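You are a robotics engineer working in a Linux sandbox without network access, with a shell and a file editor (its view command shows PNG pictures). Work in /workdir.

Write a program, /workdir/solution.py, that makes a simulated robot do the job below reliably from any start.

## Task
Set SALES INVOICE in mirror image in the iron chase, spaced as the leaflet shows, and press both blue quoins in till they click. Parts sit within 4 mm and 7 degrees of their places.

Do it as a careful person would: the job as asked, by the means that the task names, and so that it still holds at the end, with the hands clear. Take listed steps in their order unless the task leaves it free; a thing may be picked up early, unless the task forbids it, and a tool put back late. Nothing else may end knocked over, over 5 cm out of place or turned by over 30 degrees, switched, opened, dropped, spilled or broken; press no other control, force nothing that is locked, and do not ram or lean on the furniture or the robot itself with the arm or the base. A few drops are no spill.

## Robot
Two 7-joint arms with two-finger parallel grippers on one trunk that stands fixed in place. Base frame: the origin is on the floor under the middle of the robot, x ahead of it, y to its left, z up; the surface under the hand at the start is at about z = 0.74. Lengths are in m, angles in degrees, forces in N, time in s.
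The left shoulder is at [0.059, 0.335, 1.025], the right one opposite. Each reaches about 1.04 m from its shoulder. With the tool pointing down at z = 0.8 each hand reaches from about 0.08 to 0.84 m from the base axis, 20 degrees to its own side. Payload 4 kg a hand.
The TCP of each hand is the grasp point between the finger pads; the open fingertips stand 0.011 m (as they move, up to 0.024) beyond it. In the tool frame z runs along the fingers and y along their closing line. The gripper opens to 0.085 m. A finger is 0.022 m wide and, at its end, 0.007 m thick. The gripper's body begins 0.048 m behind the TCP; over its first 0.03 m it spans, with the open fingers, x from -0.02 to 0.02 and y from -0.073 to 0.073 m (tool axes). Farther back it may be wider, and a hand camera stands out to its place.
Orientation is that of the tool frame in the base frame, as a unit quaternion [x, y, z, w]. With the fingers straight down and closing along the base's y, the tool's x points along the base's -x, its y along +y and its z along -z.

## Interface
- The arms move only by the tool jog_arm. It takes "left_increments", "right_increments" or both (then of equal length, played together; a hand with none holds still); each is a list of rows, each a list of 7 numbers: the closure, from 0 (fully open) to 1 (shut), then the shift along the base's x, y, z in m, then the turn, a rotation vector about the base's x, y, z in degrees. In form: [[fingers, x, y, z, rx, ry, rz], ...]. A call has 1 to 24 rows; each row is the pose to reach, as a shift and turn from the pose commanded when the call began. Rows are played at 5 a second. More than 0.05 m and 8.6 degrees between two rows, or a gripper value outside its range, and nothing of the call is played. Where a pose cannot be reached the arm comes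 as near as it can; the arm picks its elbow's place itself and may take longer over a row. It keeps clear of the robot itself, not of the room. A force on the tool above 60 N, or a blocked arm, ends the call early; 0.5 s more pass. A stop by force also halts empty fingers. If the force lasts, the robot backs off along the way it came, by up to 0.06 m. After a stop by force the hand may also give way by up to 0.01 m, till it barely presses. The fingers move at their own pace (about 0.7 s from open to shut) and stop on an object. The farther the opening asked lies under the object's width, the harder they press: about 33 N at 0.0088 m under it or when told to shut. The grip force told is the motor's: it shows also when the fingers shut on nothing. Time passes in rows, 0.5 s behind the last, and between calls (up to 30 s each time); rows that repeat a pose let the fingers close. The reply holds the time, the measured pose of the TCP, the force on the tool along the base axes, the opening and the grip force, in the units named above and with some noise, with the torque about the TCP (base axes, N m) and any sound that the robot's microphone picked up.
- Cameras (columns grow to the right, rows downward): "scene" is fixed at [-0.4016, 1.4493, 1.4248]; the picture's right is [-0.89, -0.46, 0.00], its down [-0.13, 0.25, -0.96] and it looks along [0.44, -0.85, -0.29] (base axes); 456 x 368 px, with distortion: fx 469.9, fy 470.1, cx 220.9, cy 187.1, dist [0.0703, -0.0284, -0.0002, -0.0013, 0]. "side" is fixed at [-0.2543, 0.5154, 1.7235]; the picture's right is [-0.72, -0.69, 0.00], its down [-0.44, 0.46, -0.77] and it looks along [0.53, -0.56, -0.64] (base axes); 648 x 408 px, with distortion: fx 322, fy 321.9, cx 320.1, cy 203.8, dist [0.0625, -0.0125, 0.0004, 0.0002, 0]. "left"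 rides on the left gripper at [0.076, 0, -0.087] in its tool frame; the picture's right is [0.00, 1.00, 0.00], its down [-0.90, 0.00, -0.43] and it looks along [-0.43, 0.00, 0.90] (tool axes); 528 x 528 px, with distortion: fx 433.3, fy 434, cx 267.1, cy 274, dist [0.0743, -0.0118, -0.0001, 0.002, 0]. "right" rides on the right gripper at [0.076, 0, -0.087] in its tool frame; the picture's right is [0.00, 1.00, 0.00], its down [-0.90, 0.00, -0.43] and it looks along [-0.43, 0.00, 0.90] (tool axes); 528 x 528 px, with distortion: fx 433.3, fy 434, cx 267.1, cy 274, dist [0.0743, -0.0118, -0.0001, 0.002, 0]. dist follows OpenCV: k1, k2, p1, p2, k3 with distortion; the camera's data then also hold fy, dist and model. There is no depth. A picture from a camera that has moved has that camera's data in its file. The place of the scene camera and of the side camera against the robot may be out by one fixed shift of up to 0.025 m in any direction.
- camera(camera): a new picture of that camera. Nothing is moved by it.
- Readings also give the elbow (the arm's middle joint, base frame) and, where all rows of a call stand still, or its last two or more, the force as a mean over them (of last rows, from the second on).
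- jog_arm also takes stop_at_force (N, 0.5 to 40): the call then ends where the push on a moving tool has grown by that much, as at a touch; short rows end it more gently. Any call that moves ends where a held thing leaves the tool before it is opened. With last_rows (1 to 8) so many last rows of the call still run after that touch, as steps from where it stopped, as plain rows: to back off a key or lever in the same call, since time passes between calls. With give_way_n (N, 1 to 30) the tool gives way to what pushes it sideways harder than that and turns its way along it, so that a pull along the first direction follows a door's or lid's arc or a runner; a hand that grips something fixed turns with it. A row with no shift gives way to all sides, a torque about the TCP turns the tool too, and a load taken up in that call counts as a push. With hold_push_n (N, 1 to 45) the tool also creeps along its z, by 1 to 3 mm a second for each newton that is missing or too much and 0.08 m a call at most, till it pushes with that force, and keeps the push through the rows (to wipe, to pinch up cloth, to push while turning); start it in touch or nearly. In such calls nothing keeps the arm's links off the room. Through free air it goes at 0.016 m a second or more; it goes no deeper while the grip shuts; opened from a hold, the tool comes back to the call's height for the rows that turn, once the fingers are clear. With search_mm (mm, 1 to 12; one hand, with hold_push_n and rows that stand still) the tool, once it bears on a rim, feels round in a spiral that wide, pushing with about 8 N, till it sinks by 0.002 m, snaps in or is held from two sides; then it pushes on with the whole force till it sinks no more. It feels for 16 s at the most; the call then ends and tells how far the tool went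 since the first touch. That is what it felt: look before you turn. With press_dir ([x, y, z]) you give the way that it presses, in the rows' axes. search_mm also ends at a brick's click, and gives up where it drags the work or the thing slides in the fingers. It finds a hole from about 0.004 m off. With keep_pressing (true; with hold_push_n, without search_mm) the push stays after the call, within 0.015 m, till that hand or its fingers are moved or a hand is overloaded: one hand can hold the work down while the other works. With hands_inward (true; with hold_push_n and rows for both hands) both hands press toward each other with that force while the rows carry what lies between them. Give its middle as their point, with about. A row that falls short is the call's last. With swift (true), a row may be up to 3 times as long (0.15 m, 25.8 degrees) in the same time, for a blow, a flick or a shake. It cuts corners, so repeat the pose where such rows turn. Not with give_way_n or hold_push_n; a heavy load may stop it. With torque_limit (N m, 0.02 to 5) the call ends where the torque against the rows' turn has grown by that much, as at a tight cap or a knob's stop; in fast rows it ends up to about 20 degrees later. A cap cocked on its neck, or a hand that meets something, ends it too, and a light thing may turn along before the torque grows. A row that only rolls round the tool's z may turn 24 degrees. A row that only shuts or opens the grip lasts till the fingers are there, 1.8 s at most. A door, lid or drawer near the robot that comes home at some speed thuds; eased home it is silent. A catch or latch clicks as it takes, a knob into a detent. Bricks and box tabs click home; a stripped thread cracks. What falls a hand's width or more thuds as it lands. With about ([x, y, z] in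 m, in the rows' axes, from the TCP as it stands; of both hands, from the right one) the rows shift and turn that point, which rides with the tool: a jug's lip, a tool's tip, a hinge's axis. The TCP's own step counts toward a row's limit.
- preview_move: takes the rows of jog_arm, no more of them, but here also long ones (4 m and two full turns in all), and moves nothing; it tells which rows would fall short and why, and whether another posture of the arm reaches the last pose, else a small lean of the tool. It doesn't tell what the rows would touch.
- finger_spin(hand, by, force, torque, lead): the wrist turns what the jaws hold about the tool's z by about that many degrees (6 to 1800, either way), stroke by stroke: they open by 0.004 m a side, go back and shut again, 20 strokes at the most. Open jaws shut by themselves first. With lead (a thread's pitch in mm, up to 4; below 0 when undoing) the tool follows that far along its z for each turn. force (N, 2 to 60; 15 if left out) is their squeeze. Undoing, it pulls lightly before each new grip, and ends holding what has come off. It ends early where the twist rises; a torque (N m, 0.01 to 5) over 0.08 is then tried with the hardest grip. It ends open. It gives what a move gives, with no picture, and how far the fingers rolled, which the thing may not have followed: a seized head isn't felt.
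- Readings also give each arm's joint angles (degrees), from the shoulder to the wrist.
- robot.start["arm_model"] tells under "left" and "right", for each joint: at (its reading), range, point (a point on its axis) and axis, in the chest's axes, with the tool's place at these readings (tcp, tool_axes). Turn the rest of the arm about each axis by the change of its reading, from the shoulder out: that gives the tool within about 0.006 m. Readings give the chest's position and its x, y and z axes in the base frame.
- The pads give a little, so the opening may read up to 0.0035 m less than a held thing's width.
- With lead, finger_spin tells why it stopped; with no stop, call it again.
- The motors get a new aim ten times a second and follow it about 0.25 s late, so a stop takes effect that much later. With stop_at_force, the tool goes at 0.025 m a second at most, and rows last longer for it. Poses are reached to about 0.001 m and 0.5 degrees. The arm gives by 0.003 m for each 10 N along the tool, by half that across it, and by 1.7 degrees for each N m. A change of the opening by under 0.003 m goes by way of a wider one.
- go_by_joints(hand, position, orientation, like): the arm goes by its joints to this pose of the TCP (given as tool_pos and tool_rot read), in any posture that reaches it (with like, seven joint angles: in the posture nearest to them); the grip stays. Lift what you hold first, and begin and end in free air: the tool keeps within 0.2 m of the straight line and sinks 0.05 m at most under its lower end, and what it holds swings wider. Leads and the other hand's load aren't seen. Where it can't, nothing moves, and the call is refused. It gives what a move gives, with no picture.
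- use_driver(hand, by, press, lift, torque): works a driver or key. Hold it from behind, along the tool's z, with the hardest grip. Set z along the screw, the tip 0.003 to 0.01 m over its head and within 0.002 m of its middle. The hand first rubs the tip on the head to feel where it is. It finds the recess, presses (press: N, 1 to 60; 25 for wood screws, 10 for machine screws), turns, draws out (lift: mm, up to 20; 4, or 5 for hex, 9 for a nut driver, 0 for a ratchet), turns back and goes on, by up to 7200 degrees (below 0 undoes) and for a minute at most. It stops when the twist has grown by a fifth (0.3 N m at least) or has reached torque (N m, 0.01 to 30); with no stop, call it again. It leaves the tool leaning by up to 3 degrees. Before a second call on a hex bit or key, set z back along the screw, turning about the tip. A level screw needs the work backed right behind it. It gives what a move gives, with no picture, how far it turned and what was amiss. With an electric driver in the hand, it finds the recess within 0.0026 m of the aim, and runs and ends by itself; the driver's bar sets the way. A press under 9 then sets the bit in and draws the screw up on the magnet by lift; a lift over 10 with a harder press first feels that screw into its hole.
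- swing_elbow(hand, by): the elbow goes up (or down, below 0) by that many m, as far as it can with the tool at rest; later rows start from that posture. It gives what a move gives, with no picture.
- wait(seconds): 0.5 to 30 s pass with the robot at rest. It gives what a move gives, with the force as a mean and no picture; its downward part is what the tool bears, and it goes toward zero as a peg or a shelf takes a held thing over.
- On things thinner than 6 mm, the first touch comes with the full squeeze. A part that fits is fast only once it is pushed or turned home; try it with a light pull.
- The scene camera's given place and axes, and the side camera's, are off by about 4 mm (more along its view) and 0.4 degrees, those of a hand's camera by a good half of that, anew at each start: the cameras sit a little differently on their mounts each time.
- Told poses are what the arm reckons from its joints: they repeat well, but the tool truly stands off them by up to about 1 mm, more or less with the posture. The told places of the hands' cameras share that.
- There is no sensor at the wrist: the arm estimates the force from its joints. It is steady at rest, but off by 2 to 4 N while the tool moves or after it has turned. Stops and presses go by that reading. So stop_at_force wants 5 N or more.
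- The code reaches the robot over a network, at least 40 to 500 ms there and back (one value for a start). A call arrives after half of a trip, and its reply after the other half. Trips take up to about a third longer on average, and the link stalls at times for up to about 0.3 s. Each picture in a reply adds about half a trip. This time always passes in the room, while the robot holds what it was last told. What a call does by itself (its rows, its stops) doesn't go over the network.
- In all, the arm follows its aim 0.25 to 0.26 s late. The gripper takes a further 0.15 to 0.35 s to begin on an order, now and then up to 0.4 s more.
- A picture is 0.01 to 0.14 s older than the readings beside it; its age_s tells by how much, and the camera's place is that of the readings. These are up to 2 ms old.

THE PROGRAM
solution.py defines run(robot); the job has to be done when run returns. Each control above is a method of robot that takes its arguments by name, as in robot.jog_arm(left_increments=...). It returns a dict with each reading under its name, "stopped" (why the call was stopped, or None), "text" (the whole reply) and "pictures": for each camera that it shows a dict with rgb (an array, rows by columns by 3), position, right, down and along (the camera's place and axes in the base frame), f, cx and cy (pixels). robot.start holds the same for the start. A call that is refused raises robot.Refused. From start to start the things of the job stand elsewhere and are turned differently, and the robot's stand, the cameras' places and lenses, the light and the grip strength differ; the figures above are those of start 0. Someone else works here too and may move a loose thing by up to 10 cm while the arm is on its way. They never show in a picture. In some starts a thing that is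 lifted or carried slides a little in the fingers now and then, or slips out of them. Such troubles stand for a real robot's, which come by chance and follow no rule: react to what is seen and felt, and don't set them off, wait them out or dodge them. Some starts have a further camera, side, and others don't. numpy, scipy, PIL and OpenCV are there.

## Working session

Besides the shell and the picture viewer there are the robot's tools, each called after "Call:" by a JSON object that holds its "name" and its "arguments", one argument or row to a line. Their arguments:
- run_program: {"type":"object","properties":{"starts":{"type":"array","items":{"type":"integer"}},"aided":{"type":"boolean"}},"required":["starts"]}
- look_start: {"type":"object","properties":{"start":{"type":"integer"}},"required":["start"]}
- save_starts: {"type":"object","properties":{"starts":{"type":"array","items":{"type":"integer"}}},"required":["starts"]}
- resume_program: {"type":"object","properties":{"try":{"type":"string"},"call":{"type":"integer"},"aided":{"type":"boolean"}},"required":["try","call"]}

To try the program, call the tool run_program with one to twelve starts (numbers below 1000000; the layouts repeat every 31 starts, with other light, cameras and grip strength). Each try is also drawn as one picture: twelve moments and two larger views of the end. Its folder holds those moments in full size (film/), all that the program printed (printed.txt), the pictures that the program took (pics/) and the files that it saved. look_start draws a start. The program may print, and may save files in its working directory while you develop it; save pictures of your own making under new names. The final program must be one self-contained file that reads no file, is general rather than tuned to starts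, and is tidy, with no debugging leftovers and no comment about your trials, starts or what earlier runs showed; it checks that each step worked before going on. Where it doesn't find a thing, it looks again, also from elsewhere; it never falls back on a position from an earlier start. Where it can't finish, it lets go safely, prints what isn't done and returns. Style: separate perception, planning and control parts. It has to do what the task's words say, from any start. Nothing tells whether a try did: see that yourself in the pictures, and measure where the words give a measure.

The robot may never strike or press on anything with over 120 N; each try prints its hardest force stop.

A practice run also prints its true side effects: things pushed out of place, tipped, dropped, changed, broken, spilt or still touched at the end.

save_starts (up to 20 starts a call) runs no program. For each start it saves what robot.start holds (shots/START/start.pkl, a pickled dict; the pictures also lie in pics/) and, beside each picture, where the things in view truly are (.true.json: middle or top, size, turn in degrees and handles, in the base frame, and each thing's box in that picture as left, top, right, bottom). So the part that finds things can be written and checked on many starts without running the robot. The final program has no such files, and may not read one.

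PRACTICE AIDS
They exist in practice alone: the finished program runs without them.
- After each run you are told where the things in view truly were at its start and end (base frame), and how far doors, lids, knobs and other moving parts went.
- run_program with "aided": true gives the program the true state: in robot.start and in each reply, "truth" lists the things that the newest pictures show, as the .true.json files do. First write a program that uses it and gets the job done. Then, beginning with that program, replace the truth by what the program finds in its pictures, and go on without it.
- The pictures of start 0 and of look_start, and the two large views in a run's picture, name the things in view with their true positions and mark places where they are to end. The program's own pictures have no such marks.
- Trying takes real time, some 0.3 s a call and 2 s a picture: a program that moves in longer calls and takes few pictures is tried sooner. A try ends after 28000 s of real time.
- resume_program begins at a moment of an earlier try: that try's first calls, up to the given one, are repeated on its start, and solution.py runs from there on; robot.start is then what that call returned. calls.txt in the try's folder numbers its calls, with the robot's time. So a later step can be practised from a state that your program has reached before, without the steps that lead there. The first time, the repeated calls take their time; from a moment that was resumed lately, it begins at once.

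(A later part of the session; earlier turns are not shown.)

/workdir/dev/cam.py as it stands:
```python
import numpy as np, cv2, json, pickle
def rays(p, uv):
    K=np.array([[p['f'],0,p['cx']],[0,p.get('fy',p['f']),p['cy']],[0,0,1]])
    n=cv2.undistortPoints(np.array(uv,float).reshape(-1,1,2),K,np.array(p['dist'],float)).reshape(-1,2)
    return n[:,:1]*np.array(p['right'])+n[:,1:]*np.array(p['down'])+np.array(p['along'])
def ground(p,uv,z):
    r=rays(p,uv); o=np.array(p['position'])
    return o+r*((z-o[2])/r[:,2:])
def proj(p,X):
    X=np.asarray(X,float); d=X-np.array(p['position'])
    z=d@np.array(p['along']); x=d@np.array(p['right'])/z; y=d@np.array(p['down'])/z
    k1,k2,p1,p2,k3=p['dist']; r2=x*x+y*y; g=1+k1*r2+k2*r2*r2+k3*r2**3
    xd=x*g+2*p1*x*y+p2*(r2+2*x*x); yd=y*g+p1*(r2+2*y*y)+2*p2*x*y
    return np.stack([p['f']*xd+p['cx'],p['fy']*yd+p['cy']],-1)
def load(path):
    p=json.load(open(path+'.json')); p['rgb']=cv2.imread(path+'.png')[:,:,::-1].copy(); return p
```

```bash
cd /workdir; ls runs/003_start0; grep -E "^(left |right \[|\[)" runs/003_start0/printed.txt | cut -c1-220; python3 - <<'E'
import pickle,cv2,numpy as np,glob
P=pickle.load(open(glob.glob('runs/003_start0/**/pics.pkl',recursive=True)[0],'rb'))
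ims=[p[2]['rgb'][:,:,::-1] for p in P]
print([p[0] for p in P])
a=[cv2.resize(i[130:370,147:387],None,fx=1.5,fy=1.5,interpolation=cv2.INTER_CUBIC) for i in ims[:10]]
cv2.imwrite('view/a.png',np.vstack([np.hstack(a[:5]),np.hstack(a[5:])]))
b=ims[10:]
b=[cv2.resize(i,(440,440),interpolation=cv2.INTER_AREA) for i in b[:16]]
cv2.imwrite('view/b.png',np.vstack([np.hstack(b[i:i+4]) for i in range(0,16,4)]))
E
```

```text
calls.txt
film
film.png
pics
pics.pkl
printed.txt
solution.py
left [0.5802 0.29   0.82  ] 2.1 [0.5804, 0.2893, 0.8194] [-1.6, -1.0, -0.5] 0.0853 [-13.1, 46.8, -30.2, 87.4, 27.1, 53.3, 154.4] None
['stopped', 'text', 'taken', 'truth', 'pictures']
left [0.6572 0.314  0.82  ] 4.7 [0.6571, 0.3138, 0.8207] [0.1, -0.2, 0.2] 0.0853 [-12.7, 54.9, -30.1, 68.7, 27.3, 63.3, 161.3] None
left [0.4872 0.394  0.82  ] 7.6 [0.4875, 0.3945, 0.8197] [0.8, -0.2, -0.8] 0.0853 [-30.3, 38.5, -32.2, 106.6, 29.4, 43.0, 161.5] None
left [0.4512 0.31   0.82  ] 10.1 [0.4513, 0.3101, 0.8204] [0.9, -0.9, -0.5] 0.0853 [-20.1, 35.1, -32.5, 113.9, 29.1, 39.4, 149.4] None
left [0.6112 0.18   0.82  ] 13.0 [0.6104, 0.1799, 0.8195] [1.0, -1.0, 0.4] 0.0853 [-0.9, 52.3, -31.4, 75.7, 28.2, 59.9, 145.1] None
left [0.5062 0.127  0.82  ] 15.6 [0.5066, 0.1267, 0.8208] [3.6, -0.4, 1.8] 0.0853 [5.8, 43.4, -30.2, 94.7, 27.4, 49.2, 132.6] None
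left [0.4982 0.063  0.82  ] 17.8 [0.4978, 0.0634, 0.8196] [0.3, -1.7, -0.6] 0.0853 [13.6, 45.7, -29.9, 89.9, 27.3, 51.7, 126.8] None
left [ 0.4762 -0.003   0.82  ] 20.0 [0.4759, -0.0035, 0.8196] [-1.4, 0.0, 0.7] 0.0853 [21.7, 47.9, -30.0, 84.9, 26.9, 54.6, 121.1] None
left [0.8148 0.388  0.8447] 25.0 [0.8157, 0.3882, 0.8448] [-0.6, -1.2, 0.4] 0.0853 [-11.7, 72.2, -40.3, 25.4, 38.8, 78.1, 175.4] None
left [0.8788 0.279  0.847 ] 27.8 [0.8785, 0.279, 0.8478] [-0.1, 0.8, -0.6] 0.0853 [-1.0, 74.9, -37.7, 19.6, 40.1, 69.8, 168.2] None
left [0.45 0.4  1.  ] 32.0 [0.4498, 0.4002, 0.9996] [-0.4, -1.7, -1.1] 0.0853 [-51.1, 24.6, -58.2, 96.9, 22.1, 70.9, 168.0] None
right [ 0.5329 -0.425   0.826 ] 34.3 [0.5322, -0.4253, 0.8263] [-0.4, 1.6, 0.9] 0.0853 [-42.1, 50.5, -52.9, 95.5, 46.2, 58.4, 153.4] None
right [ 0.53   -0.4448  0.823 ] 37.8 [0.532, -0.4346, 0.8244] [-0.1, -0.2, 2.8] 0.0853 [-54.4, 91.6, -109.3, 97.0, 85.5, 100.5, 175.4] None
right [ 0.62  -0.245  0.853] 40.0 [0.5341, -0.4281, 0.8256] [-0.2, -0.2, 0.7] 0.0853 [-49.4, 99.0, -120.3, 97.2, 92.8, 112.3, 175.2] None
right [ 0.62  -0.153  0.943] 41.8 [0.5349, -0.4243, 0.827] [-0.2, -0.6, 0.8] 0.0853 [-49.3, 98.1, -119.3, 97.1, 92.0, 111.3, 175.1] None
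right [ 0.673 -0.1    0.943] 43.6 [0.5349, -0.4244, 0.8269] [0.4, 0.2, 1.3] 0.0853 [-49.3, 98.2, -119.3, 97.1, 92.0, 111.3, 175.1] None
right [ 0.62  -0.047  0.943] 49.0 [0.6198, -0.0462, 0.9433] [-1.5, 1.8, 0.6] 0.0853 [5.9, 69.5, -88.9, 48.6, 73.8, 102.6, 34.2] None
right [ 0.59  -0.1    0.853] 53.1 [0.5901, -0.1004, 0.8533] [-2.4, 3.4, -1.5] 0.0853 [-6.1, 70.4, -80.1, 71.8, 68.4, 87.1, -63.7] None
right [ 0.62  -0.14   0.853] 57.5 [0.6208, -0.1399, 0.8525] [-2.2, 2.9, 0.9] 0.0853 [-7.7, 65.4, -68.2, 67.9, 58.7, 81.0, -142.8] None
right [ 0.597 -0.08   0.943] 62.2 [0.5965, -0.0796, 0.9431] [1.0, 0.7, 0.4] 0.0853 [52.4, 55.6, 69.9, 63.4, -50.8, 89.7, -175.0] None
right [ 0.5629 -0.235   0.826 ] 65.1 [0.5628, -0.2357, 0.8264] [0.7, 1.0, -0.2] 0.0853 [45.8, 56.4, 66.2, 92.2, -54.8, 69.0, -147.6] None
right [ 0.45 -0.15  0.85] 67.7 [0.4499, -0.1494, 0.85] [-0.8, -0.1, 0.6] 0.0645 [67.8, 49.3, 72.3, 107.4, -52.3, 65.6, -155.8] None
right [ 0.45 -0.15  0.85] 69.8 [0.4501, -0.1496, 0.8498] [-0.5, 0.6, 0.3] 0.0424 [67.7, 49.3, 72.1, 107.3, -52.2, 65.6, -155.4] None
right [ 0.45 -0.15  0.85] 72.1 [0.4494, -0.1511, 0.8497] [0.2, 0.8, -1.0] 0.0213 [67.9, 48.9, 72.3, 108.4, -52.9, 64.6, -155.0] None
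right [ 0.45 -0.15  0.85] 74.3 [0.4505, -0.149, 0.8507] [0.1, 0.8, 1.7] 0.0 [67.7, 49.1, 72.1, 107.4, -52.3, 65.4, -155.3] None
right [ 0.45 -0.15  0.82] 76.6 [0.45, -0.1506, 0.8194] [-0.4, 0.7, 1.9] 0.0 [66.1, 51.7, 69.1, 109.3, -56.0, 62.1, -153.2] None
right [ 0.45  -0.15   0.755] 80.3 [0.4499, -0.1503, 0.7639] [1.2, 1.0, 0.3] 0.0 [63.6, 57.2, 63.8, 111.1, -63.6, 57.3, -148.4] stopped in row 2 (right hand): the force on the tool changed by as much as was asked; the com
[0.4501, -0.1504, 0.7639] [1.9, 1.1, -0.8]
right [ 0.45 -0.15  0.82] 84.7 [0.4496, -0.1501, 0.8199] [0.5, -0.5, -1.4] 0.0 [66.2, 51.5, 69.0, 109.2, -55.8, 62.0, -152.9] None
right [ 0.64 -0.08  0.82] 87.0 [0.64, -0.0797, 0.8194] [0.2, -1.2, -1.8] 0.0 [47.0, 66.5, 63.3, 61.2, -56.0, 80.1, -174.6] None
right [ 0.64  -0.08   0.755] 90.1 [0.6399, -0.0799, 0.7758] [1.9, 1.6, 2.2] 0.0 [46.9, 69.8, 62.0, 62.9, -58.5, 76.4, -172.7] stopped in row 2 (right hand): the force on the tool changed by as much as was asked; the comm
[0.6401, -0.0799, 0.7758] [1.7, 2.4, 1.3]
right [ 0.64 -0.08  0.82] 94.3 [0.6403, -0.0797, 0.8205] [0.5, 1.5, -0.6] 0.0 [46.8, 66.3, 63.1, 61.3, -56.0, 80.0, -174.6] None
right [ 0.565 -0.08   0.82 ] 95.8 [0.5645, -0.0801, 0.8191] [1.5, 2.4, 0.8] 0.0 [57.0, 61.1, 64.9, 80.2, -55.8, 73.5, -168.3] None
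right [ 0.565 -0.08   0.755] 98.4 [0.5649, -0.0794, 0.7909] [-0.5, 0.2, 0.2] 0.0 [56.5, 63.3, 63.1, 81.0, -57.4, 70.9, -167.5] stopped in row 2 (right hand): the force on the tool changed by as much as was asked; the com
[0.5655, -0.0803, 0.7908] [-0.8, 0.6, -1.1]
right [ 0.565 -0.08   0.82 ] 102.5 [0.5647, -0.0796, 0.82] [-1.0, -0.1, -1.9] 0.0 [56.7, 60.8, 64.3, 79.9, -55.1, 73.4, -168.8] None
['A', 'L', 'N', 'E', 'V', 'E', 'S', 'S', 'O', 'C', 'quoin', 'quoin', 'rule', 'chase', 'chase', 'chase', 'chase', 'chase', 'chase', 'rule', 'fingers', 'fingers', 'fingers', 'fingers', 'touch', 'touch', 'touch']
```

View /workdir/view/a.png

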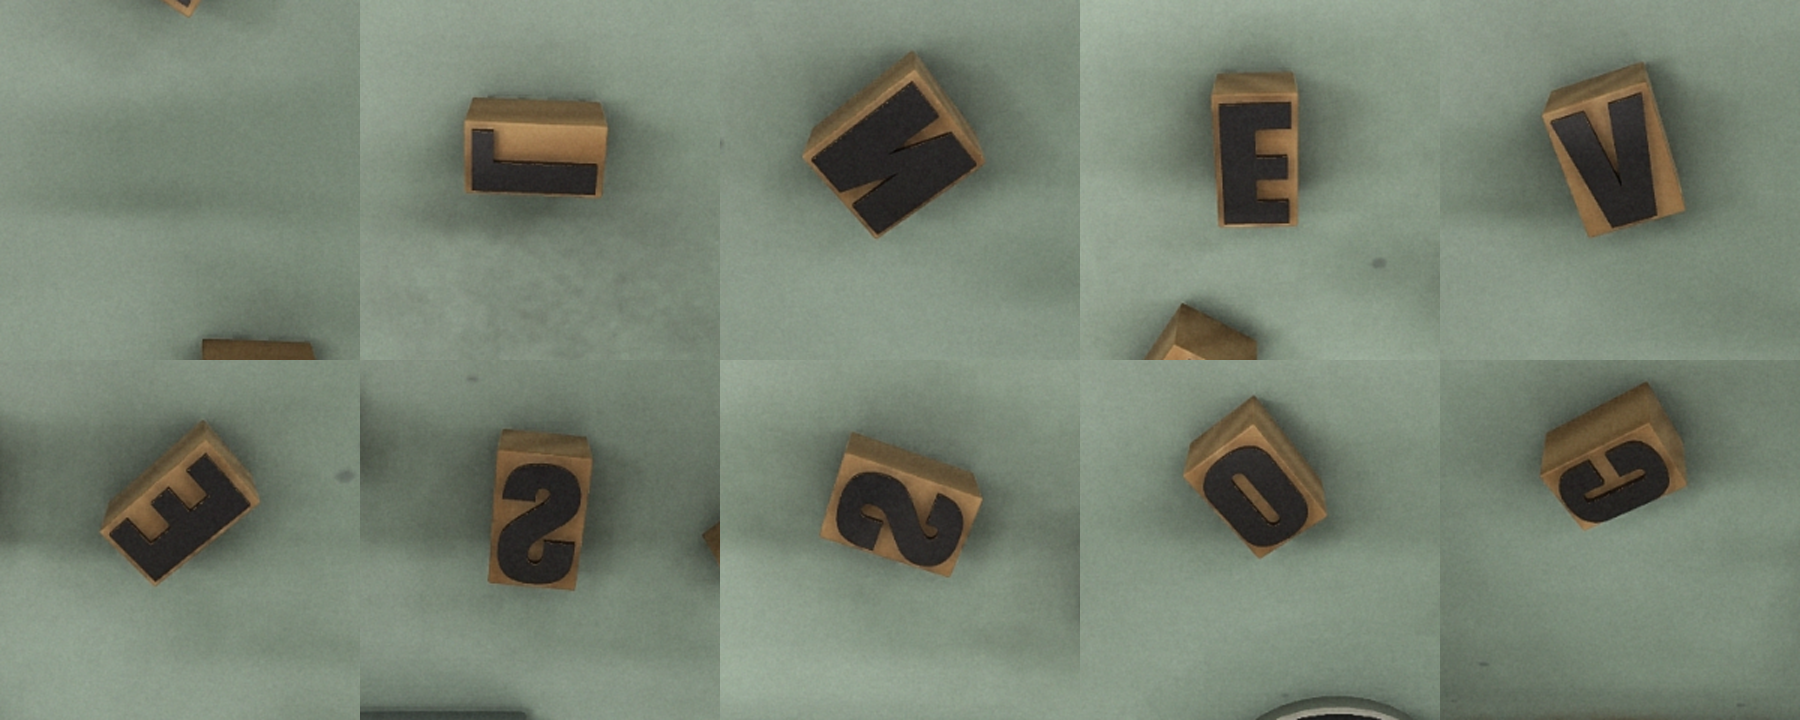

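View /workdir/view/b.png

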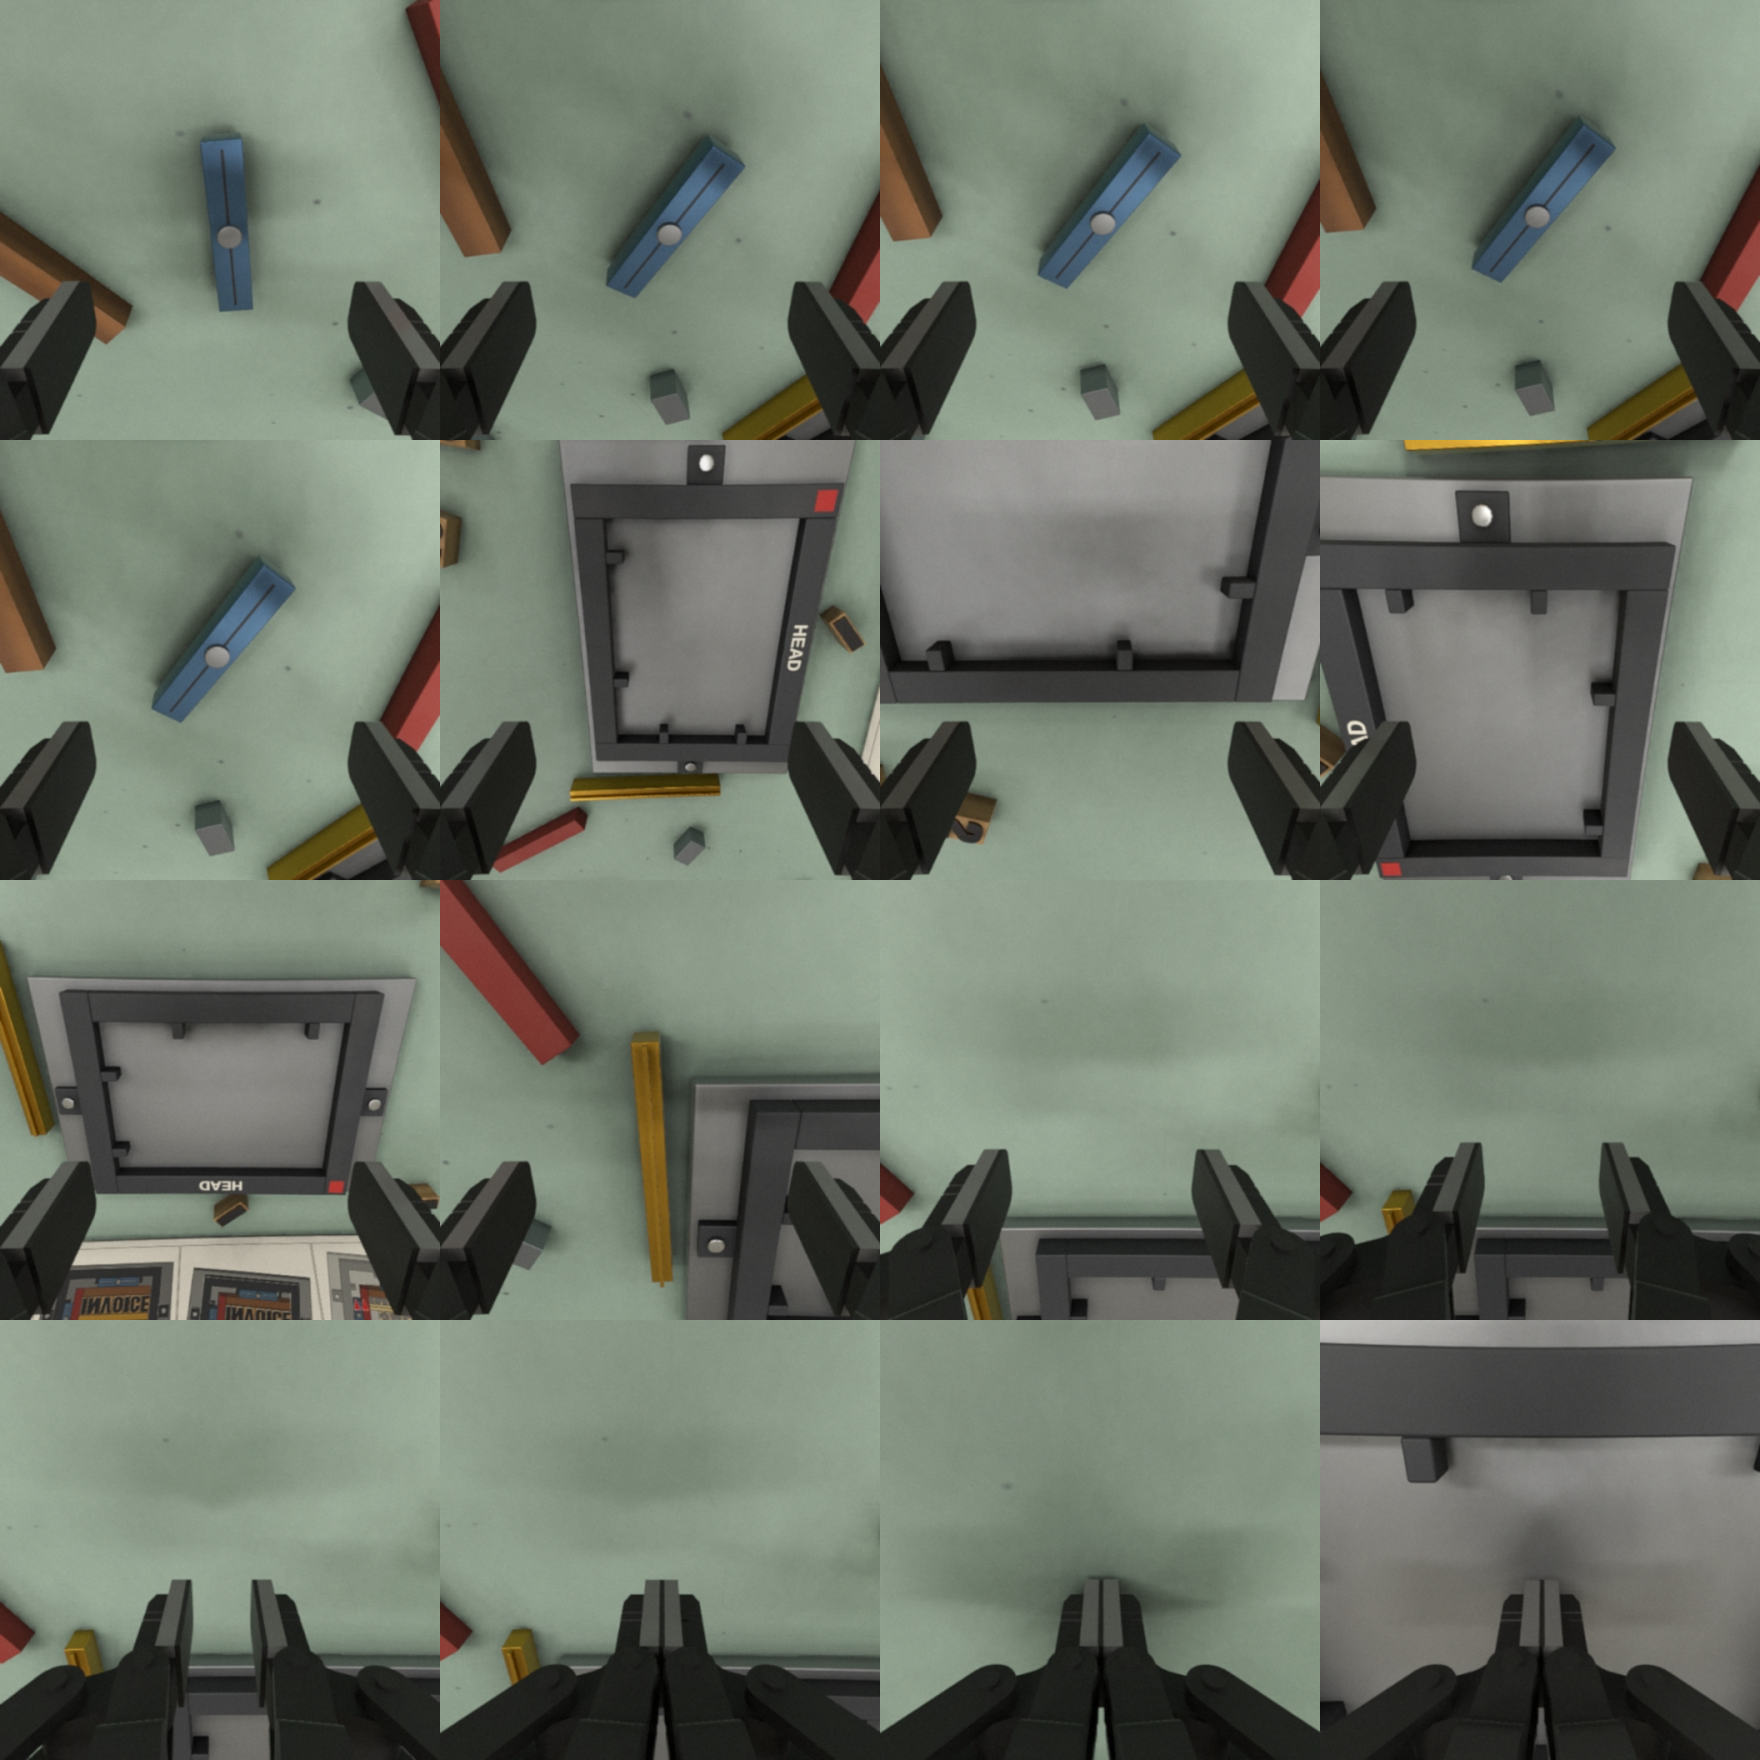

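```bash
cd /workdir; cat > dev/kin_test.py <<'E'
import numpy as np, pickle
from scipy.spatial.transform import Rotation as R
d=pickle.load(open('shots/0/start.pkl','rb'))
def fk(m,q):
    T=np.eye(4)
    for a,p,q0,qq in zip(m['axis'],m['point'],m['at'],q):
        Rm=R.from_rotvec(np.radians(qq-q0)*np.array(a)).as_matrix(); M=np.eye(4); M[:3,:3]=Rm; M[:3,3]=p-Rm@np.array(p); T=T@M
    E=np.eye(4); E[:3,:3]=np.array(m['tool_axes']).T; E[:3,3]=m['tcp']; T=T@E; T[2,3]+=1.0248
    return T
def unit(v): return v/np.linalg.norm(v)
def ang(a,b,n): return np.degrees(np.arctan2(np.cross(a,b)@n,a@b))
def ik(m,side,T,sw):
    P=np.array(m['point']); S=P[1]+[0,0,1.0248]; a=np.linalg.norm(P[3]-P[1]); b=np.linalg.norm(P[5]-P[3]); c=np.linalg.norm(np.array(m['tcp'])-P[5])
    W=T[:3,3]-c*T[:3,2]; D=np.linalg.norm(W-S); n=(W-S)/D
    out=unit(np.cross([0,0,1],n)); up=np.cross(n,out)
    al=(a*a-b*b+D*D)/(2*D); h=np.sqrt(a*a-al*al)
    E=S+al*n+h*(up*np.cos(np.radians(sw))+side*out*np.sin(np.radians(sw)))
    u=unit(E-S); f=unit(W-E); z=T[:3,2]
    a2=unit(np.cross([0,0,1],u)); a4=unit(np.cross(u,f)); a6=unit(np.cross(f,z))
    return np.array([-side*np.degrees(np.arctan2(u[1],u[0])),np.degrees(np.arccos(u[2])),side*ang(a2,a4,u),np.degrees(np.arccos(u@f)),side*ang(a4,a6,f),np.degrees(np.arccos(f@z)),side*ang(-a6,T[:3,1],z)]),D,(a,b,c)
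for h,side,qs in [('left',1,[[-13.1, 46.8, -30.2, 87.4, 27.1, 53.3, 154.4],[-1.0, 74.9, -37.7, 19.6, 40.1, 69.8, 168.2],[21.7, 47.9, -30.0, 84.9, 26.9, 54.6, 121.1]]),('right',-1,[[-7.7, 65.4, -68.2, 67.9, 58.7, 81.0, -142.8],[-42.1, 50.5, -52.9, 95.5, 46.2, 58.4, 153.4],[5.9, 69.5, -88.9, 48.6, 73.8, 102.6, 34.2],[63.6, 57.2, 63.8, 111.1, -63.6, 57.3, -148.4]])]:
    m=d['arm_model'][h]
    for q in qs+[m['at']]:
        T=fk(m,q); best=min(range(-90,91),key=lambda s:np.abs(ik(m,side,T,s)[0]-q).sum())
        r=ik(m,side,T,best); print(h,T[:3,3].round(4),best,(r[0]-q).round(1),round(r[1],3),np.round(r[2],4))
E
python3 dev/kin_test.py
cat > dev/mini.py <<'E'
import numpy as np, pickle, time
from scipy.spatial.transform import Rotation as R
DOWN=R.from_quat([0,1,0,0])
def rot(yaw=0,ty=0,tx=0): return R.from_euler('x',tx,degrees=True)*R.from_euler('y',-ty,degrees=True)*R.from_euler('z',yaw,degrees=True)*DOWN
class M:
    def __init__(s,robot):
        s.r=robot; s.s=robot.start; s.pics=[]
        s.cmd={h:(np.array(s.s[h+'_tool_pos']),R.from_quat(s.s[h+'_tool_rot'])) for h in('left','right')}
        s.g={h:min(1,max(0,1-s.s[h+'_opening']/0.0853)) for h in s.cmd}
    def rep(s,h,tag):
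        r=s.s; e=(np.array(r[h+'_tool_pos'])-s.cmd[h][0])*1000; a=np.degrees((R.from_quat(r[h+'_tool_rot'])*s.cmd[h][1].inv()).as_rotvec())
        extra=[l for l in r['text'].split('\n') if not l.startswith(('left','right','chest','time'))]
        print(tag,h,r['time_s'],r[h+'_tool_pos'],'err',e.round(1),a.round(1),'F',r[h+'_ft_force'],'o',r[h+'_opening'],r[h+'_grip_force'],np.round(r[h+'_joint angles']).astype(int),extra)
    def move(s,h,pos=None,rt=None,w=None,v=0.04,hold=1,**kw):
        p0,r0=s.cmd[h]; pos=p0 if pos is None else np.array(pos,float); rt=r0 if rt is None else rt
        if w is not None: s.g[h]=min(1,max(0,1-w/0.0853))
        d=pos-p0; rv=np.degrees((rt*r0.inv()).as_rotvec())
        n=int(max(np.linalg.norm(d)/v,np.linalg.norm(rv)/8))+1
        rows=[[float(x) for x in (s.g[h],*(d*k/n),*(rv*k/n))] for k in range(1,n+1)]
        s.s=s.r.jog_arm(**{h+'_increments':(rows+[rows[-1]]*hold)[:24]},**kw)
        s.cmd[h]=(pos,rt); s.rep(h,'move')
        if s.s['stopped']:
            t=(np.array(s.s[h+'_tool_pos'])-p0)@d/max(d@d,1e-12); s.cmd[h]=(p0+t*d,rt)
        return s.s
    def go(s,h,pos,rt,like=None):
        s.s=s.r.go_by_joints(hand=h,position=[float(x) for x in pos],orientation=[float(x) for x in rt.as_quat()],**({'like':like} if like else {}))
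        s.cmd[h]=(np.array(pos,float),rt); s.rep(h,'go')
    def snap(s,h,tag=''):
        r=s.r.camera(camera=h); s.pics.append((tag,h,r['pictures'][h],{k:v for k,v in s.s.items() if k!='pictures'},r.get('truth'))); return r
    def save(s): pickle.dump(s.pics,open('pics.pkl','wb'))
E
cat dev/mini.py > solution.py; cat >> solution.py <<'E'
def run(robot):
    m=M(robot); t0=time.time()
    try:
        m.go('right',[0.533,-0.4227,0.88],rot(-180+7),like=[-25,45,-25,90,25,50,-20])
        m.snap('right','quoin')
        for dx in (0.0003,0.0003,0.0003,-0.0005,-0.0005,0.001):
            m.move('right',m.cmd['right'][0]+[dx,dx,0])
        m.move('right',[0.533,-0.4227,0.82],w=0.04)
        m.snap('right','quoin')
        m.move('right',[0.533,-0.4227,0.775],stop_at_force=6)
        for w in (0.025,0.021,0.017,0.013,0.009,0.0):
            m.move('right',w=w,hold=0)
        m.move('right',[0.533,-0.4227,0.85])
        m.snap('right','held')
        m.move('right',[0.50,-0.12,0.95],rot(-90))
        m.go('left',[0.50,0.10,0.95],rot(-90+360,tx=-65),like=[-20,45,-25,110,90,60,-20])
        m.move('left',[0.50,-0.02,0.945])
        m.snap('left','end')
        m.move('right',None,rot(-135))
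        m.snap('left','diag')
        m.move('right',None,rot(-180))
        m.snap('left','side')
        m.move('left',[0.50,0.15,0.95])
        m.go('left',[0.35,0.5,1.0],rot(90),like=[-45,20,-25,110,15,60,90])
        for y,t in ((0,0),(-90,0),(-180,0),(-270,0)):
            m.move('right',[0.63,-0.08,0.9],rot(y)); m.snap('right','chase')
        m.move('right',[0.533,-0.4227,0.85],rot(-173))
        m.move('right',[0.533,-0.4227,0.77],stop_at_force=6)
        m.move('right',w=0.021,hold=0)
        m.move('right',w=0.022,hold=0)
        m.move('right',[0.533,-0.4227,0.85])
        print(robot.swing_elbow(hand='right',by=0.05)['text'])
        print(robot.preview_move(right_increments=[[0,0.1,0,0,0,0,0],[0,0.3,0,0,0,0,0]]))
    finally:
        m.save(); print(time.time()-t0)
E
```

```text
left [0.5805 0.2891 0.82  ] 22 [ 0.3 -0.7 -0.4  0.5 -0.   0.3 -0.8] 0.534 [0.4208 0.3144 0.3095]
left [0.8783 0.2793 0.8476] 37 [ 0.3 -0.5 -0.4 -0.2  0.4  0.7 -0.3] 0.725 [0.4208 0.3144 0.3095]
left [ 0.4754 -0.0038  0.8197] 22 [ 0.5 -0.5  0.  -0.1 -0.4  0.5 -0.2] 0.548 [0.4208 0.3144 0.3095]
left [0.4976 0.2173 1.0173] 18 [ 0.3 -0.8 -0.3  0.5 -0.3  0.2 -0.7] 0.546 [0.4208 0.3144 0.3095]
right [ 0.6204 -0.1396  0.8521] 59 [-0.3 -1.3 -0.   0.4 -1.1  0.4  0.1] 0.611 [0.4209 0.3144 0.3095]
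right [ 0.5322 -0.4255  0.826 ] 38 [ 0.3 -1.6  0.2  0.9 -1.3 -0.2 -0.1] 0.496 [0.4209 0.3144 0.3095]
right [ 0.6202 -0.0469  0.9431] 82 [-0.7 -0.8 -0.9 -0.  -0.1  1.2  0.4] 0.672 [0.4209 0.3144 0.3095]
right [ 0.4496 -0.1498  0.7635] -50 [-0.8  1.7 -1.1 -2.4 -0.8  0.3 -1.1] 0.437 [0.4209 0.3144 0.3095]
right [ 0.5458 -0.3053  0.9964] 38 [-0.  -1.5  0.2  0.8 -1.3  0.  -0.1] 0.564 [0.4209 0.3144 0.3095]
```

Call:
{"name": "run_program", "arguments": {
  "starts": [0],
  "aided": true
}}

```text
start 0: the program ran to its end; ended at 110 s after 44 calls; force stops 0; side effects: none; picture: runs/004_start0/film.png
truly, at the start (base frame, m): letter s block middle [0.459, -0.003, 0.752], turned -19.0 degrees; letter a block middle [0.563, 0.29, 0.752], turned 67.0 degrees; letter l block middle [0.64, 0.314, 0.752], turned -2.0 degrees; letter e block middle [0.434, 0.31, 0.752], turned -89.0 degrees; letter s block middle [0.481, 0.063, 0.752], turned 85.0 degrees; letter i block middle [0.748, 0.103, 0.752], turned 5.0 degrees; letter n block middle [0.47, 0.394, 0.752], turned -142.0 degrees; letter v block middle [0.594, 0.18, 0.752], turned 108.0 degrees; letter o block middle [0.815, 0.388, 0.752], turned 128.0 degrees; letter i block middle [0.765, -0.07, 0.752], turned 41.0 degrees; letter c block middle [0.89, 0.279, 0.752], turned 30.0 degrees; letter e block middle [0.489, 0.127, 0.752], turned 42.0 degrees; lead spacer middle [0.651, -0.324, 0.749], turned -33.0 degrees; lead spacer middle [0.78, -0.411, 0.749], turned 145.0 degrees; long spacing stick middle [0.545, -0.536, 0.749], turned 45.0 degrees; long spacing stick middle [0.875, -0.364, 0.749], turned 69.0 degrees
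truly, at the end (base frame, m): letter s block middle [0.459, -0.003, 0.752], turned -19.0 degrees; letter a block middle [0.563, 0.29, 0.752], turned 67.0 degrees; letter l block middle [0.64, 0.314, 0.752], turned -2.0 degrees; letter e block middle [0.434, 0.31, 0.752], turned -89.0 degrees; letter s block middle [0.481, 0.063, 0.752], turned 85.0 degrees; letter i block middle [0.748, 0.103, 0.752], turned 5.0 degrees; letter n block middle [0.47, 0.394, 0.752], turned -142.0 degrees; letter v block middle [0.594, 0.18, 0.752], turned 108.0 degrees; letter o block middle [0.815, 0.388, 0.752], turned 128.0 degrees; letter i block middle [0.765, -0.07, 0.752], turned 41.0 degrees; letter c block middle [0.89, 0.279, 0.752], turned 30.0 degrees; letter e block middle [0.489, 0.127, 0.752], turned 42.0 degrees; lead spacer middle [0.651, -0.324, 0.749], turned -33.0 degrees; lead spacer middle [0.78, -0.411, 0.749], turned 145.0 degrees; long spacing stick middle [0.545, -0.536, 0.749], turned 45.0 degrees; long spacing stick middle [0.875, -0.364, 0.749], turned 69.0 degrees
 clear posture reaches the last pose from here; it does with the tool turned by [4.0, -30.0, 0.0] degrees about the base axes)', 'truth': [{'name': 'letter s block', 'centre': [0.459, -0.003, 0.752], 'size': [0.022, 0.034, 0.023], 'yaw': -19.0, 'tilt': 0, 'foot_top_z': [0.74, 0.763]}, {'name': 'letter a block', 'centre': [0.563, 0.29, 0.752], 'size': [0.027, 0.034, 0.023], 'yaw': 67.0, 'tilt': 0, 'foot_top_z': [0.74, 0.763]}, {'name': 'letter l block', 'centre': [0.64, 0.314, 0.752], 'size': [0.018, 0.034, 0.023], 'yaw': -2.0, 'tilt': 0, 'foot_top_z': [0.74, 0.763]}, {'name': 'letter e block', 'centre': [0.434, 0.31, 0.752], 'size': [0.02, 0.034, 0.023], 'yaw': -89.0, 'tilt': 0, 'foot_top_z': [0.74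, 0.763]}, {'name': 'letter s block', 'centre': [0.481, 0.063, 0.752], 'size': [0.022, 0.034, 0.023], 'yaw': 85.0, 'tilt': 0, 'foot_top_z': [0.74, 0.763]}, {'name': 'letter i block', 'centre': [0.748, 0.103, 0.752], 'size': [0.013, 0.034, 0.023], 'yaw': 5.0, 'tilt': 0, 'foot_top_z': [0.74, 0.763]}, {'name': 'letter n block', 'centre': [0.47, 0.394, 0.752], 'size': [0.028, 0.034, 0.023], 'yaw': -142.0, 'tilt': 0, 'foot_top_z': [0.74, 0.763]}, {'name': 'letter v block', 'centre': [0.594, 0.18, 0.752], 'size': [0.026, 0.034, 0.023], 'yaw': 108.0, 'tilt': 0, 'foot_top_z': [0.74, 0.763]}, {'name': 'letter o block', 'centre': [0.815, 0.388, 0.752], 'size': [0.024, 0.034, 0.023], 'yaw': 128.0, 'tilt': 0, 'foot_top_z': [0.74, 0.763]}, {'name': 'letter i block', 'centre': [0.765, -0.07, 0.752], 'size': [0.013, 0.034, 0.023], 'yaw': 41.0, 'tilt': 0, 'foot_top_z': [0.74, 0.763]}, {'name': 'letter c block', 'centre': [0.89, 0.279, 0.752], 'size': [0.023, 0.034, 0.023], 'yaw': 30.0, 'tilt': 0, 'foot_top_z': [0.74, 0.763]}, {'name': 'letter e block', 'centre': [0.489, 0.127, 0.752], 'size': [0.02, 0.034, 0.023], 'yaw': 42.0, 'tilt': 0, 'foot_top_z': [0.74, 0.763]}, {'name': 'lead spacer', 'centre': [0.651, -0.324, 0.749], 'size': [0.019, 0.034, 0.019], 'yaw': -33.0, 'tilt': 0, 'foot_top_z': [0.74, 0.759]}, {'name': 'lead spacer', 'centre': [0.78, -0.411, 0.749], 'size': [0.019, 0.034, 0.019], 'yaw': 145.0, 'tilt': 0, 'foot_top_z': [0.74, 0.759]}, {'name': 'long spacing stick', 'centre': [0.545, -0.536, 0.749], 'size': [0.149, 0.017, 0.019], 'yaw': 45.0, 'tilt': 0, 'foot_top_z': [0.74, 0.759]}, {'name': 'long spacing stick', 'centre': [0.875, -0.364, 0.749], 'size': [0.149, 0.017, 0.019], 'yaw': 69.0, 'tilt': 0, 'foot_top_z': [0.74, 0.759]}], 'pictures': {}}
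174.51582598686218
```

```bash
cd /workdir; cut -c1-330 runs/004_start0/printed.txt | grep -E "^(move|go|\{)"; python3 - <<'E'
import pickle,cv2,numpy as np,glob
P=pickle.load(open('runs/004_start0/pics.pkl','rb'))
ims=[p[2]['rgb'][:,:,::-1] for p in P]
b=[ims[i] for i in (1,2,3,4,5,7)]
cv2.imwrite('view/b.png',np.vstack([np.hstack(b[i:i+3]) for i in range(0,6,3)]))
E
```

```text
go right 8.8 [0.5329, -0.4228, 0.8799] err [-0.1 -0.1 -0.1] [-0.   0.1 -0. ] F [-1.8, 1.9, -0.3] o 0.0853 0.1 [-36  40 -40  92  28  58  -6] []
move right 10.9 [0.533, -0.4228, 0.88] err [-0.3 -0.4  0. ] [-0.   0.1  0.1] F [-2.6, 2.2, -1.5] o 0.0853 0.0 [-36  40 -40  92  28  58  -6] []
move right 12.2 [0.5338, -0.4223, 0.8801] err [ 0.2 -0.2  0.1] [0.  0.  0.1] F [-2.8, 3.6, -1.0] o 0.0853 0.1 [-36  40 -41  92  29  59  -7] []
move right 13.6 [0.5338, -0.4223, 0.8801] err [-0.1 -0.5  0.1] [-0.   0.1  0.1] F [-2.8, 3.1, -1.0] o 0.0853 0.1 [-36  40 -41  92  29  59  -7] []
move right 15.0 [0.5338, -0.4223, 0.8801] err [ 0.4 -0.   0.1] [-0.   0.1  0.1] F [-2.9, 3.4, -0.8] o 0.0853 0.0 [-36  40 -41  92  29  59  -7] []
move right 16.3 [0.5328, -0.4229, 0.88] err [-0.1 -0.1  0. ] [-0.   0.1  0.1] F [-1.2, 3.9, -0.1] o 0.0853 0.0 [-36  40 -41  92  29  59  -7] []
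move right 17.8 [0.5338, -0.4224, 0.88] err [-0.1 -0.6  0. ] [-0.   0.1  0.1] F [-2.1, 3.7, -0.7] o 0.0853 0.1 [-36  40 -41  92  29  59  -7] []
move right 19.8 [0.5332, -0.423, 0.8199] err [ 0.2 -0.3 -0.1] [ 0.1  0.2 -0. ] F [-2.2, 2.6, -2.0] o 0.0403 0.0 [-34  45 -37  96  33  51 -10] []
move right 23.4 [0.5332, -0.4223, 0.7749] err [ 0.2  0.4 -0.1] [ 0.1  0.4 -0. ] F [-0.8, 0.3, 2.5] o 0.0403 0.1 [-32  49 -34  97  37  46 -12] []
move right 25.0 [0.5334, -0.4224, 0.7752] err [0.4 0.3 0.2] [ 0.1  0.2 -0. ] F [-0.7, 1.7, 2.3] o 0.0252 0.1 [-32  49 -34  97  37  46 -12] []
move right 26.5 [0.5334, -0.4223, 0.7752] err [0.4 0.4 0.2] [ 0.1  0.2 -0. ] F [-0.6, 2.3, 2.2] o 0.0213 0.2 [-32  49 -34  97  37  46 -12] []
move right 32.5 [0.5334, -0.4222, 0.7754] err [0.4 0.5 0.4] [ 0.1  0.2 -0. ] F [0.0, 1.3, 3.4] o 0.0179 1.7 [-32  49 -34  97  37  46 -12] []
move right 34.0 [0.5329, -0.4227, 0.7754] err [-0.1  0.   0.4] [ 0.1  0.2 -0.1] F [0.2, 0.5, 2.3] o 0.0179 18.3 [-32  49 -34  98  37  45 -12] []
move right 35.7 [0.5329, -0.4224, 0.7754] err [-0.1  0.3  0.4] [ 0.1  0.2 -0. ] F [-2.1, -0.4, 4.3] o 0.0179 32.8 [-32  49 -34  98  37  46 -12] []
move right 36.9 [0.5329, -0.4224, 0.7754] err [-0.1  0.3  0.4] [ 0.1  0.2 -0. ] F [-2.4, 0.3, 3.8] o 0.0179 33.2 [-32  49 -34  98  37  45 -12] []
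move right 38.5 [0.5332, -0.4231, 0.8507] err [ 0.2 -0.4  0.7] [-0.   0.1 -0.1] F [0.2, 0.4, 0.1] o 0.0179 32.8 [-35  42 -38  94  31  55  -8] []
move right 42.7 [0.4996, -0.1199, 0.9496] err [-0.4  0.1 -0.4] [ 0.1  0.1 -0. ] F [0.7, 0.7, 0.7] o 0.0179 32.7 [ -8  43 -62  85  38  75  33] []
go left 54.6 [0.5005, 0.1005, 0.9503] err [0.5 0.5 0.3] [0.1 0.1 0. ] F [-2.5, -2.0, 0.6] o 0.0853 0.1 [-40  56 -55 106 -35  41 -62] []
move left 56.5 [0.4996, -0.0203, 0.9456] err [-0.4 -0.3  0.6] [0.1 0.1 0. ] F [-2.8, -1.9, -1.3] o 0.0853 0.1 [-26  59 -59 105 -40  26 -63] []
move right 59.6 [0.5004, -0.12, 0.9498] err [ 0.4  0.  -0.2] [-0.   0.1  0.1] F [0.8, -0.5, 1.2] o 0.0179 32.9 [ -4  39 -51  85  31  72  -6] []
move right 62.7 [0.5001, -0.1196, 0.9503] err [0.1 0.4 0.3] [ 0.1  0.  -0.1] F [0.2, 0.1, 0.4] o 0.0179 32.8 [  1  35 -40  85  23  68 -45] []
move left 65.5 [0.4998, 0.15, 0.9497] err [-0.2  0.  -0.3] [0.  0.  0.1] F [-3.2, -3.1, 1.0] o 0.0853 0.1 [-45  55 -54 104 -32  48 -61] []
go left 75.3 [0.3503, 0.4995, 1.0] err [ 0.3 -0.5  0. ] [-0.1  0.1  0.3] F [1.4, -1.4, 0.3] o 0.0853 0.1 [-67  11 -42 107   8  66 112] []
move right 81.1 [0.6302, -0.0805, 0.8993] err [ 0.2 -0.5 -0.7] [ 0.  -0.1 -0.1] F [1.1, -1.3, 1.2] o 0.0179 33.2 [  1  65 -70  55  59  89 128] []
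move right 85.3 [0.6299, -0.0801, 0.8995] err [-0.1 -0.1 -0.5] [ 0.  -0.2 -0. ] F [-0.7, -1.2, 1.2] o 0.0179 32.5 [  4  60 -56  55  47  84  42] []
move right 89.5 [0.6301, -0.0801, 0.9003] err [ 0.1 -0.1  0.3] [0.1 0.2 0.3] F [-0.5, 0.6, 0.3] o 0.0179 33.1 [  8  56 -40  55  33  79 -41] []
move right 93.7 [0.6296, -0.0802, 0.9006] err [-0.4 -0.2  0.6] [ 0.1 -0.1  0.1] F [1.5, 0.3, -0.4] o 0.0179 32.8 [  15   51  -22   56   18   75 -123] []
move right 98.1 [0.5326, -0.4228, 0.8504] err [-0.4 -0.1  0.4] [-0.1 -0.2 -0.2] F [0.8, 1.2, -0.8] o 0.0179 32.5 [-39  45 -47  95  38  57 -14] []
move right 102.4 [0.5329, -0.4231, 0.7754] err [-0.1 -0.4  5.4] [ 0.  -0.1  0.2] F [-0.8, 0.2, 0.1] o 0.0179 33.2 [-37  52 -42  98  45  49 -19] ["stopped in row 3 (right hand): the force on the tool changed by as much as was asked; the commanded pose now lies on the row's line, as far along as the tool got"]
move right 104.1 [0.533, -0.4233, 0.7753] err [ 0.  -0.6 -0.1] [-0.1 -0.1  0.2] F [-0.6, 0.1, 2.6] o 0.0213 0.1 [-37  52 -42  98  45  49 -19] []
move right 105.2 [0.533, -0.4233, 0.7752] err [ 0.  -0.6 -0.2] [-0.1 -0.1  0.2] F [-0.6, -0.2, 2.3] o 0.0213 0.1 [-37  52 -42  98  45  49 -19] []
move right 106.7 [0.5326, -0.4229, 0.851] err [-0.4 -0.2  1. ] [-0.1 -0.2  0.2] F [1.1, 0.4, 0.4] o 0.0216 0.1 [-40  45 -48  95  39  58 -14] []
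{'stopped': None, 'text': 'right hand would fall short: row 2 (row 2: joint 4 at its end (1 is at the shoulder); short by 0.055 m and 0.0 degrees; no clear posture reaches the last pose from here; it does with the tool turned by [4.0, -30.0, 0.0] degrees about the base axes)', 'right hand would fall short': 'row 2 (row 2: joint 
```

View /workdir/view/b.png

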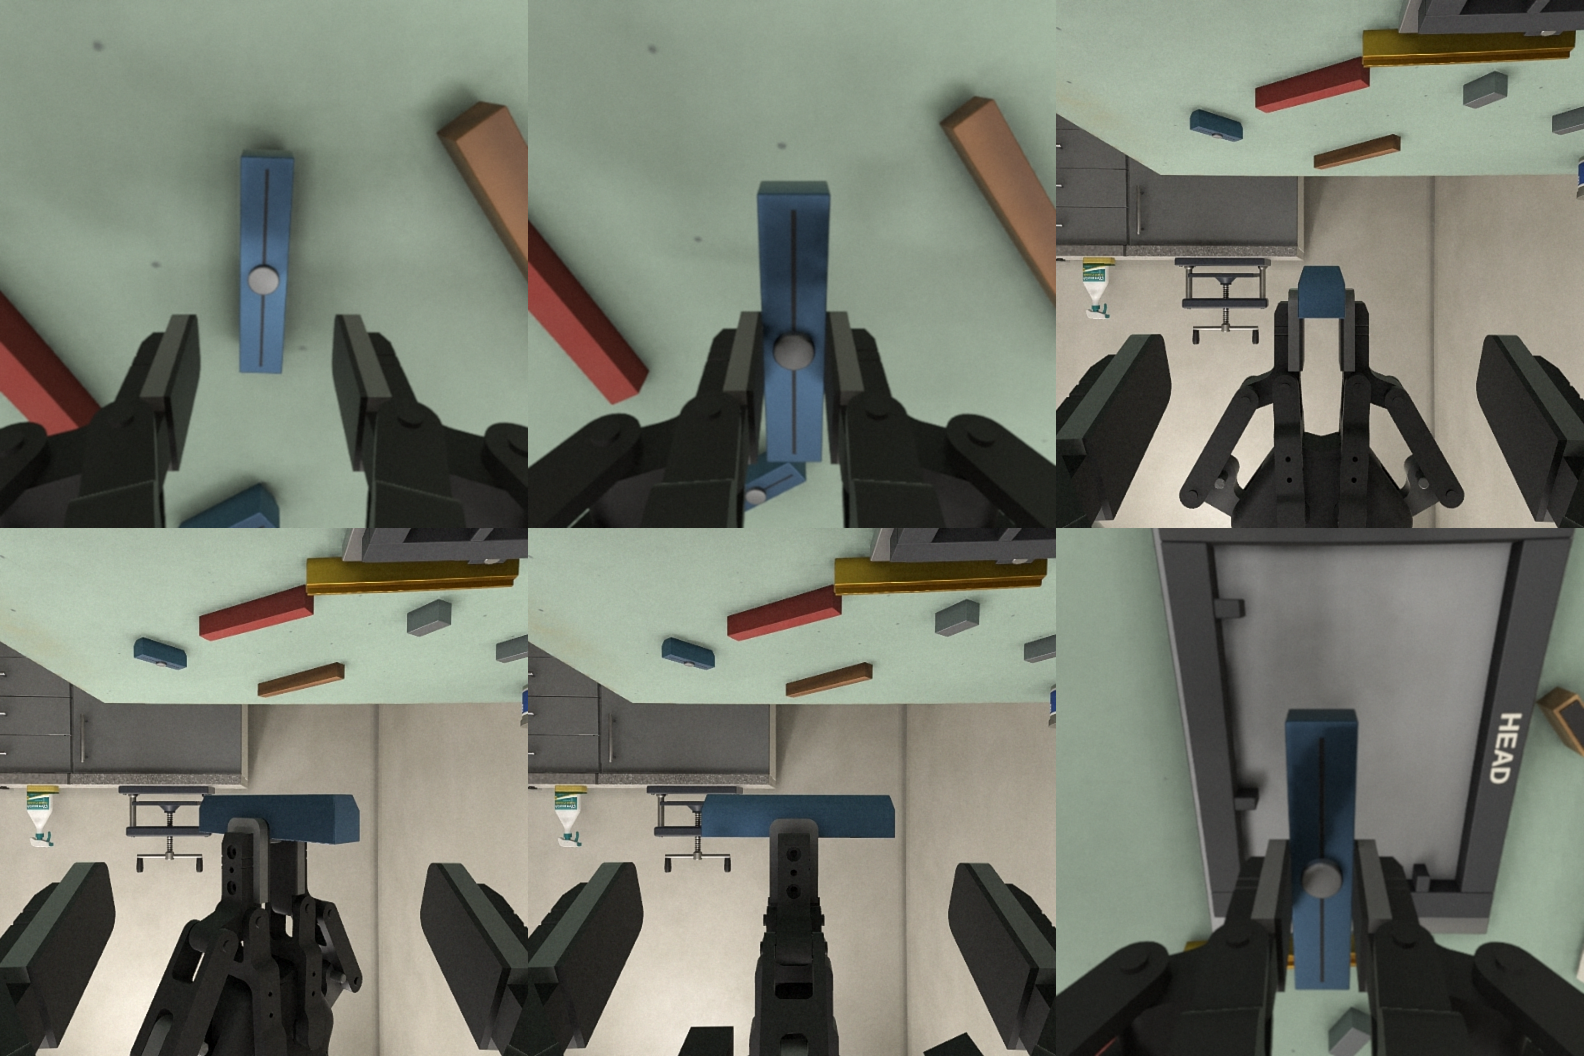

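```bash
cd /workdir; python3 - <<'E'
import sys; sys.path.insert(0,'dev')
from cam import *
P=pickle.load(open('runs/004_start0/pics.pkl','rb'))
def plane(p,o,a,b,w,h,res):
    A,B=np.meshgrid(np.arange(-w/2,w/2,res),np.arange(-h/2,h/2,res))
    uv=proj(p,np.array(o)+A[...,None]*a+B[...,None]*b).astype(np.float32)
    im=cv2.remap(p['rgb'],uv[...,0],uv[...,1],cv2.INTER_CUBIC)
    im=(255*(im/255.)**0.55).astype('uint8')
    n=int(round(0.005/res)); im[::n,::n]=(255,0,0);im[1::n,::n]=(255,0,0);im[::n,1::n]=(255,0,0);im[1::n,1::n]=(255,0,0)
    return im
a=plane(P[3][2],[0.4996,-0.113,0.96],np.array([1,0,0]),np.array([0,0,-1]),0.14,0.11,0.0001666667)
b=plane(P[5][2],[0.5001,-0.11,0.96],np.array([1,0,0]),np.array([0,0,-1]),0.12,0.11,0.0001666667)
cv2.imwrite('view/a.png',np.hstack([a,b])[:,:,::-1])
P=pickle.load(open('runs/003_start0/pics.pkl','rb'))
a=plane(P[18][2],[0.645,-0.08,0.767],np.array([0,-1,0]),np.array([-1,0,0]),0.31,0.22,0.0002)
cv2.imwrite('view/b.png',a[:,:,::-1])
E
```

```text
(no output)
```

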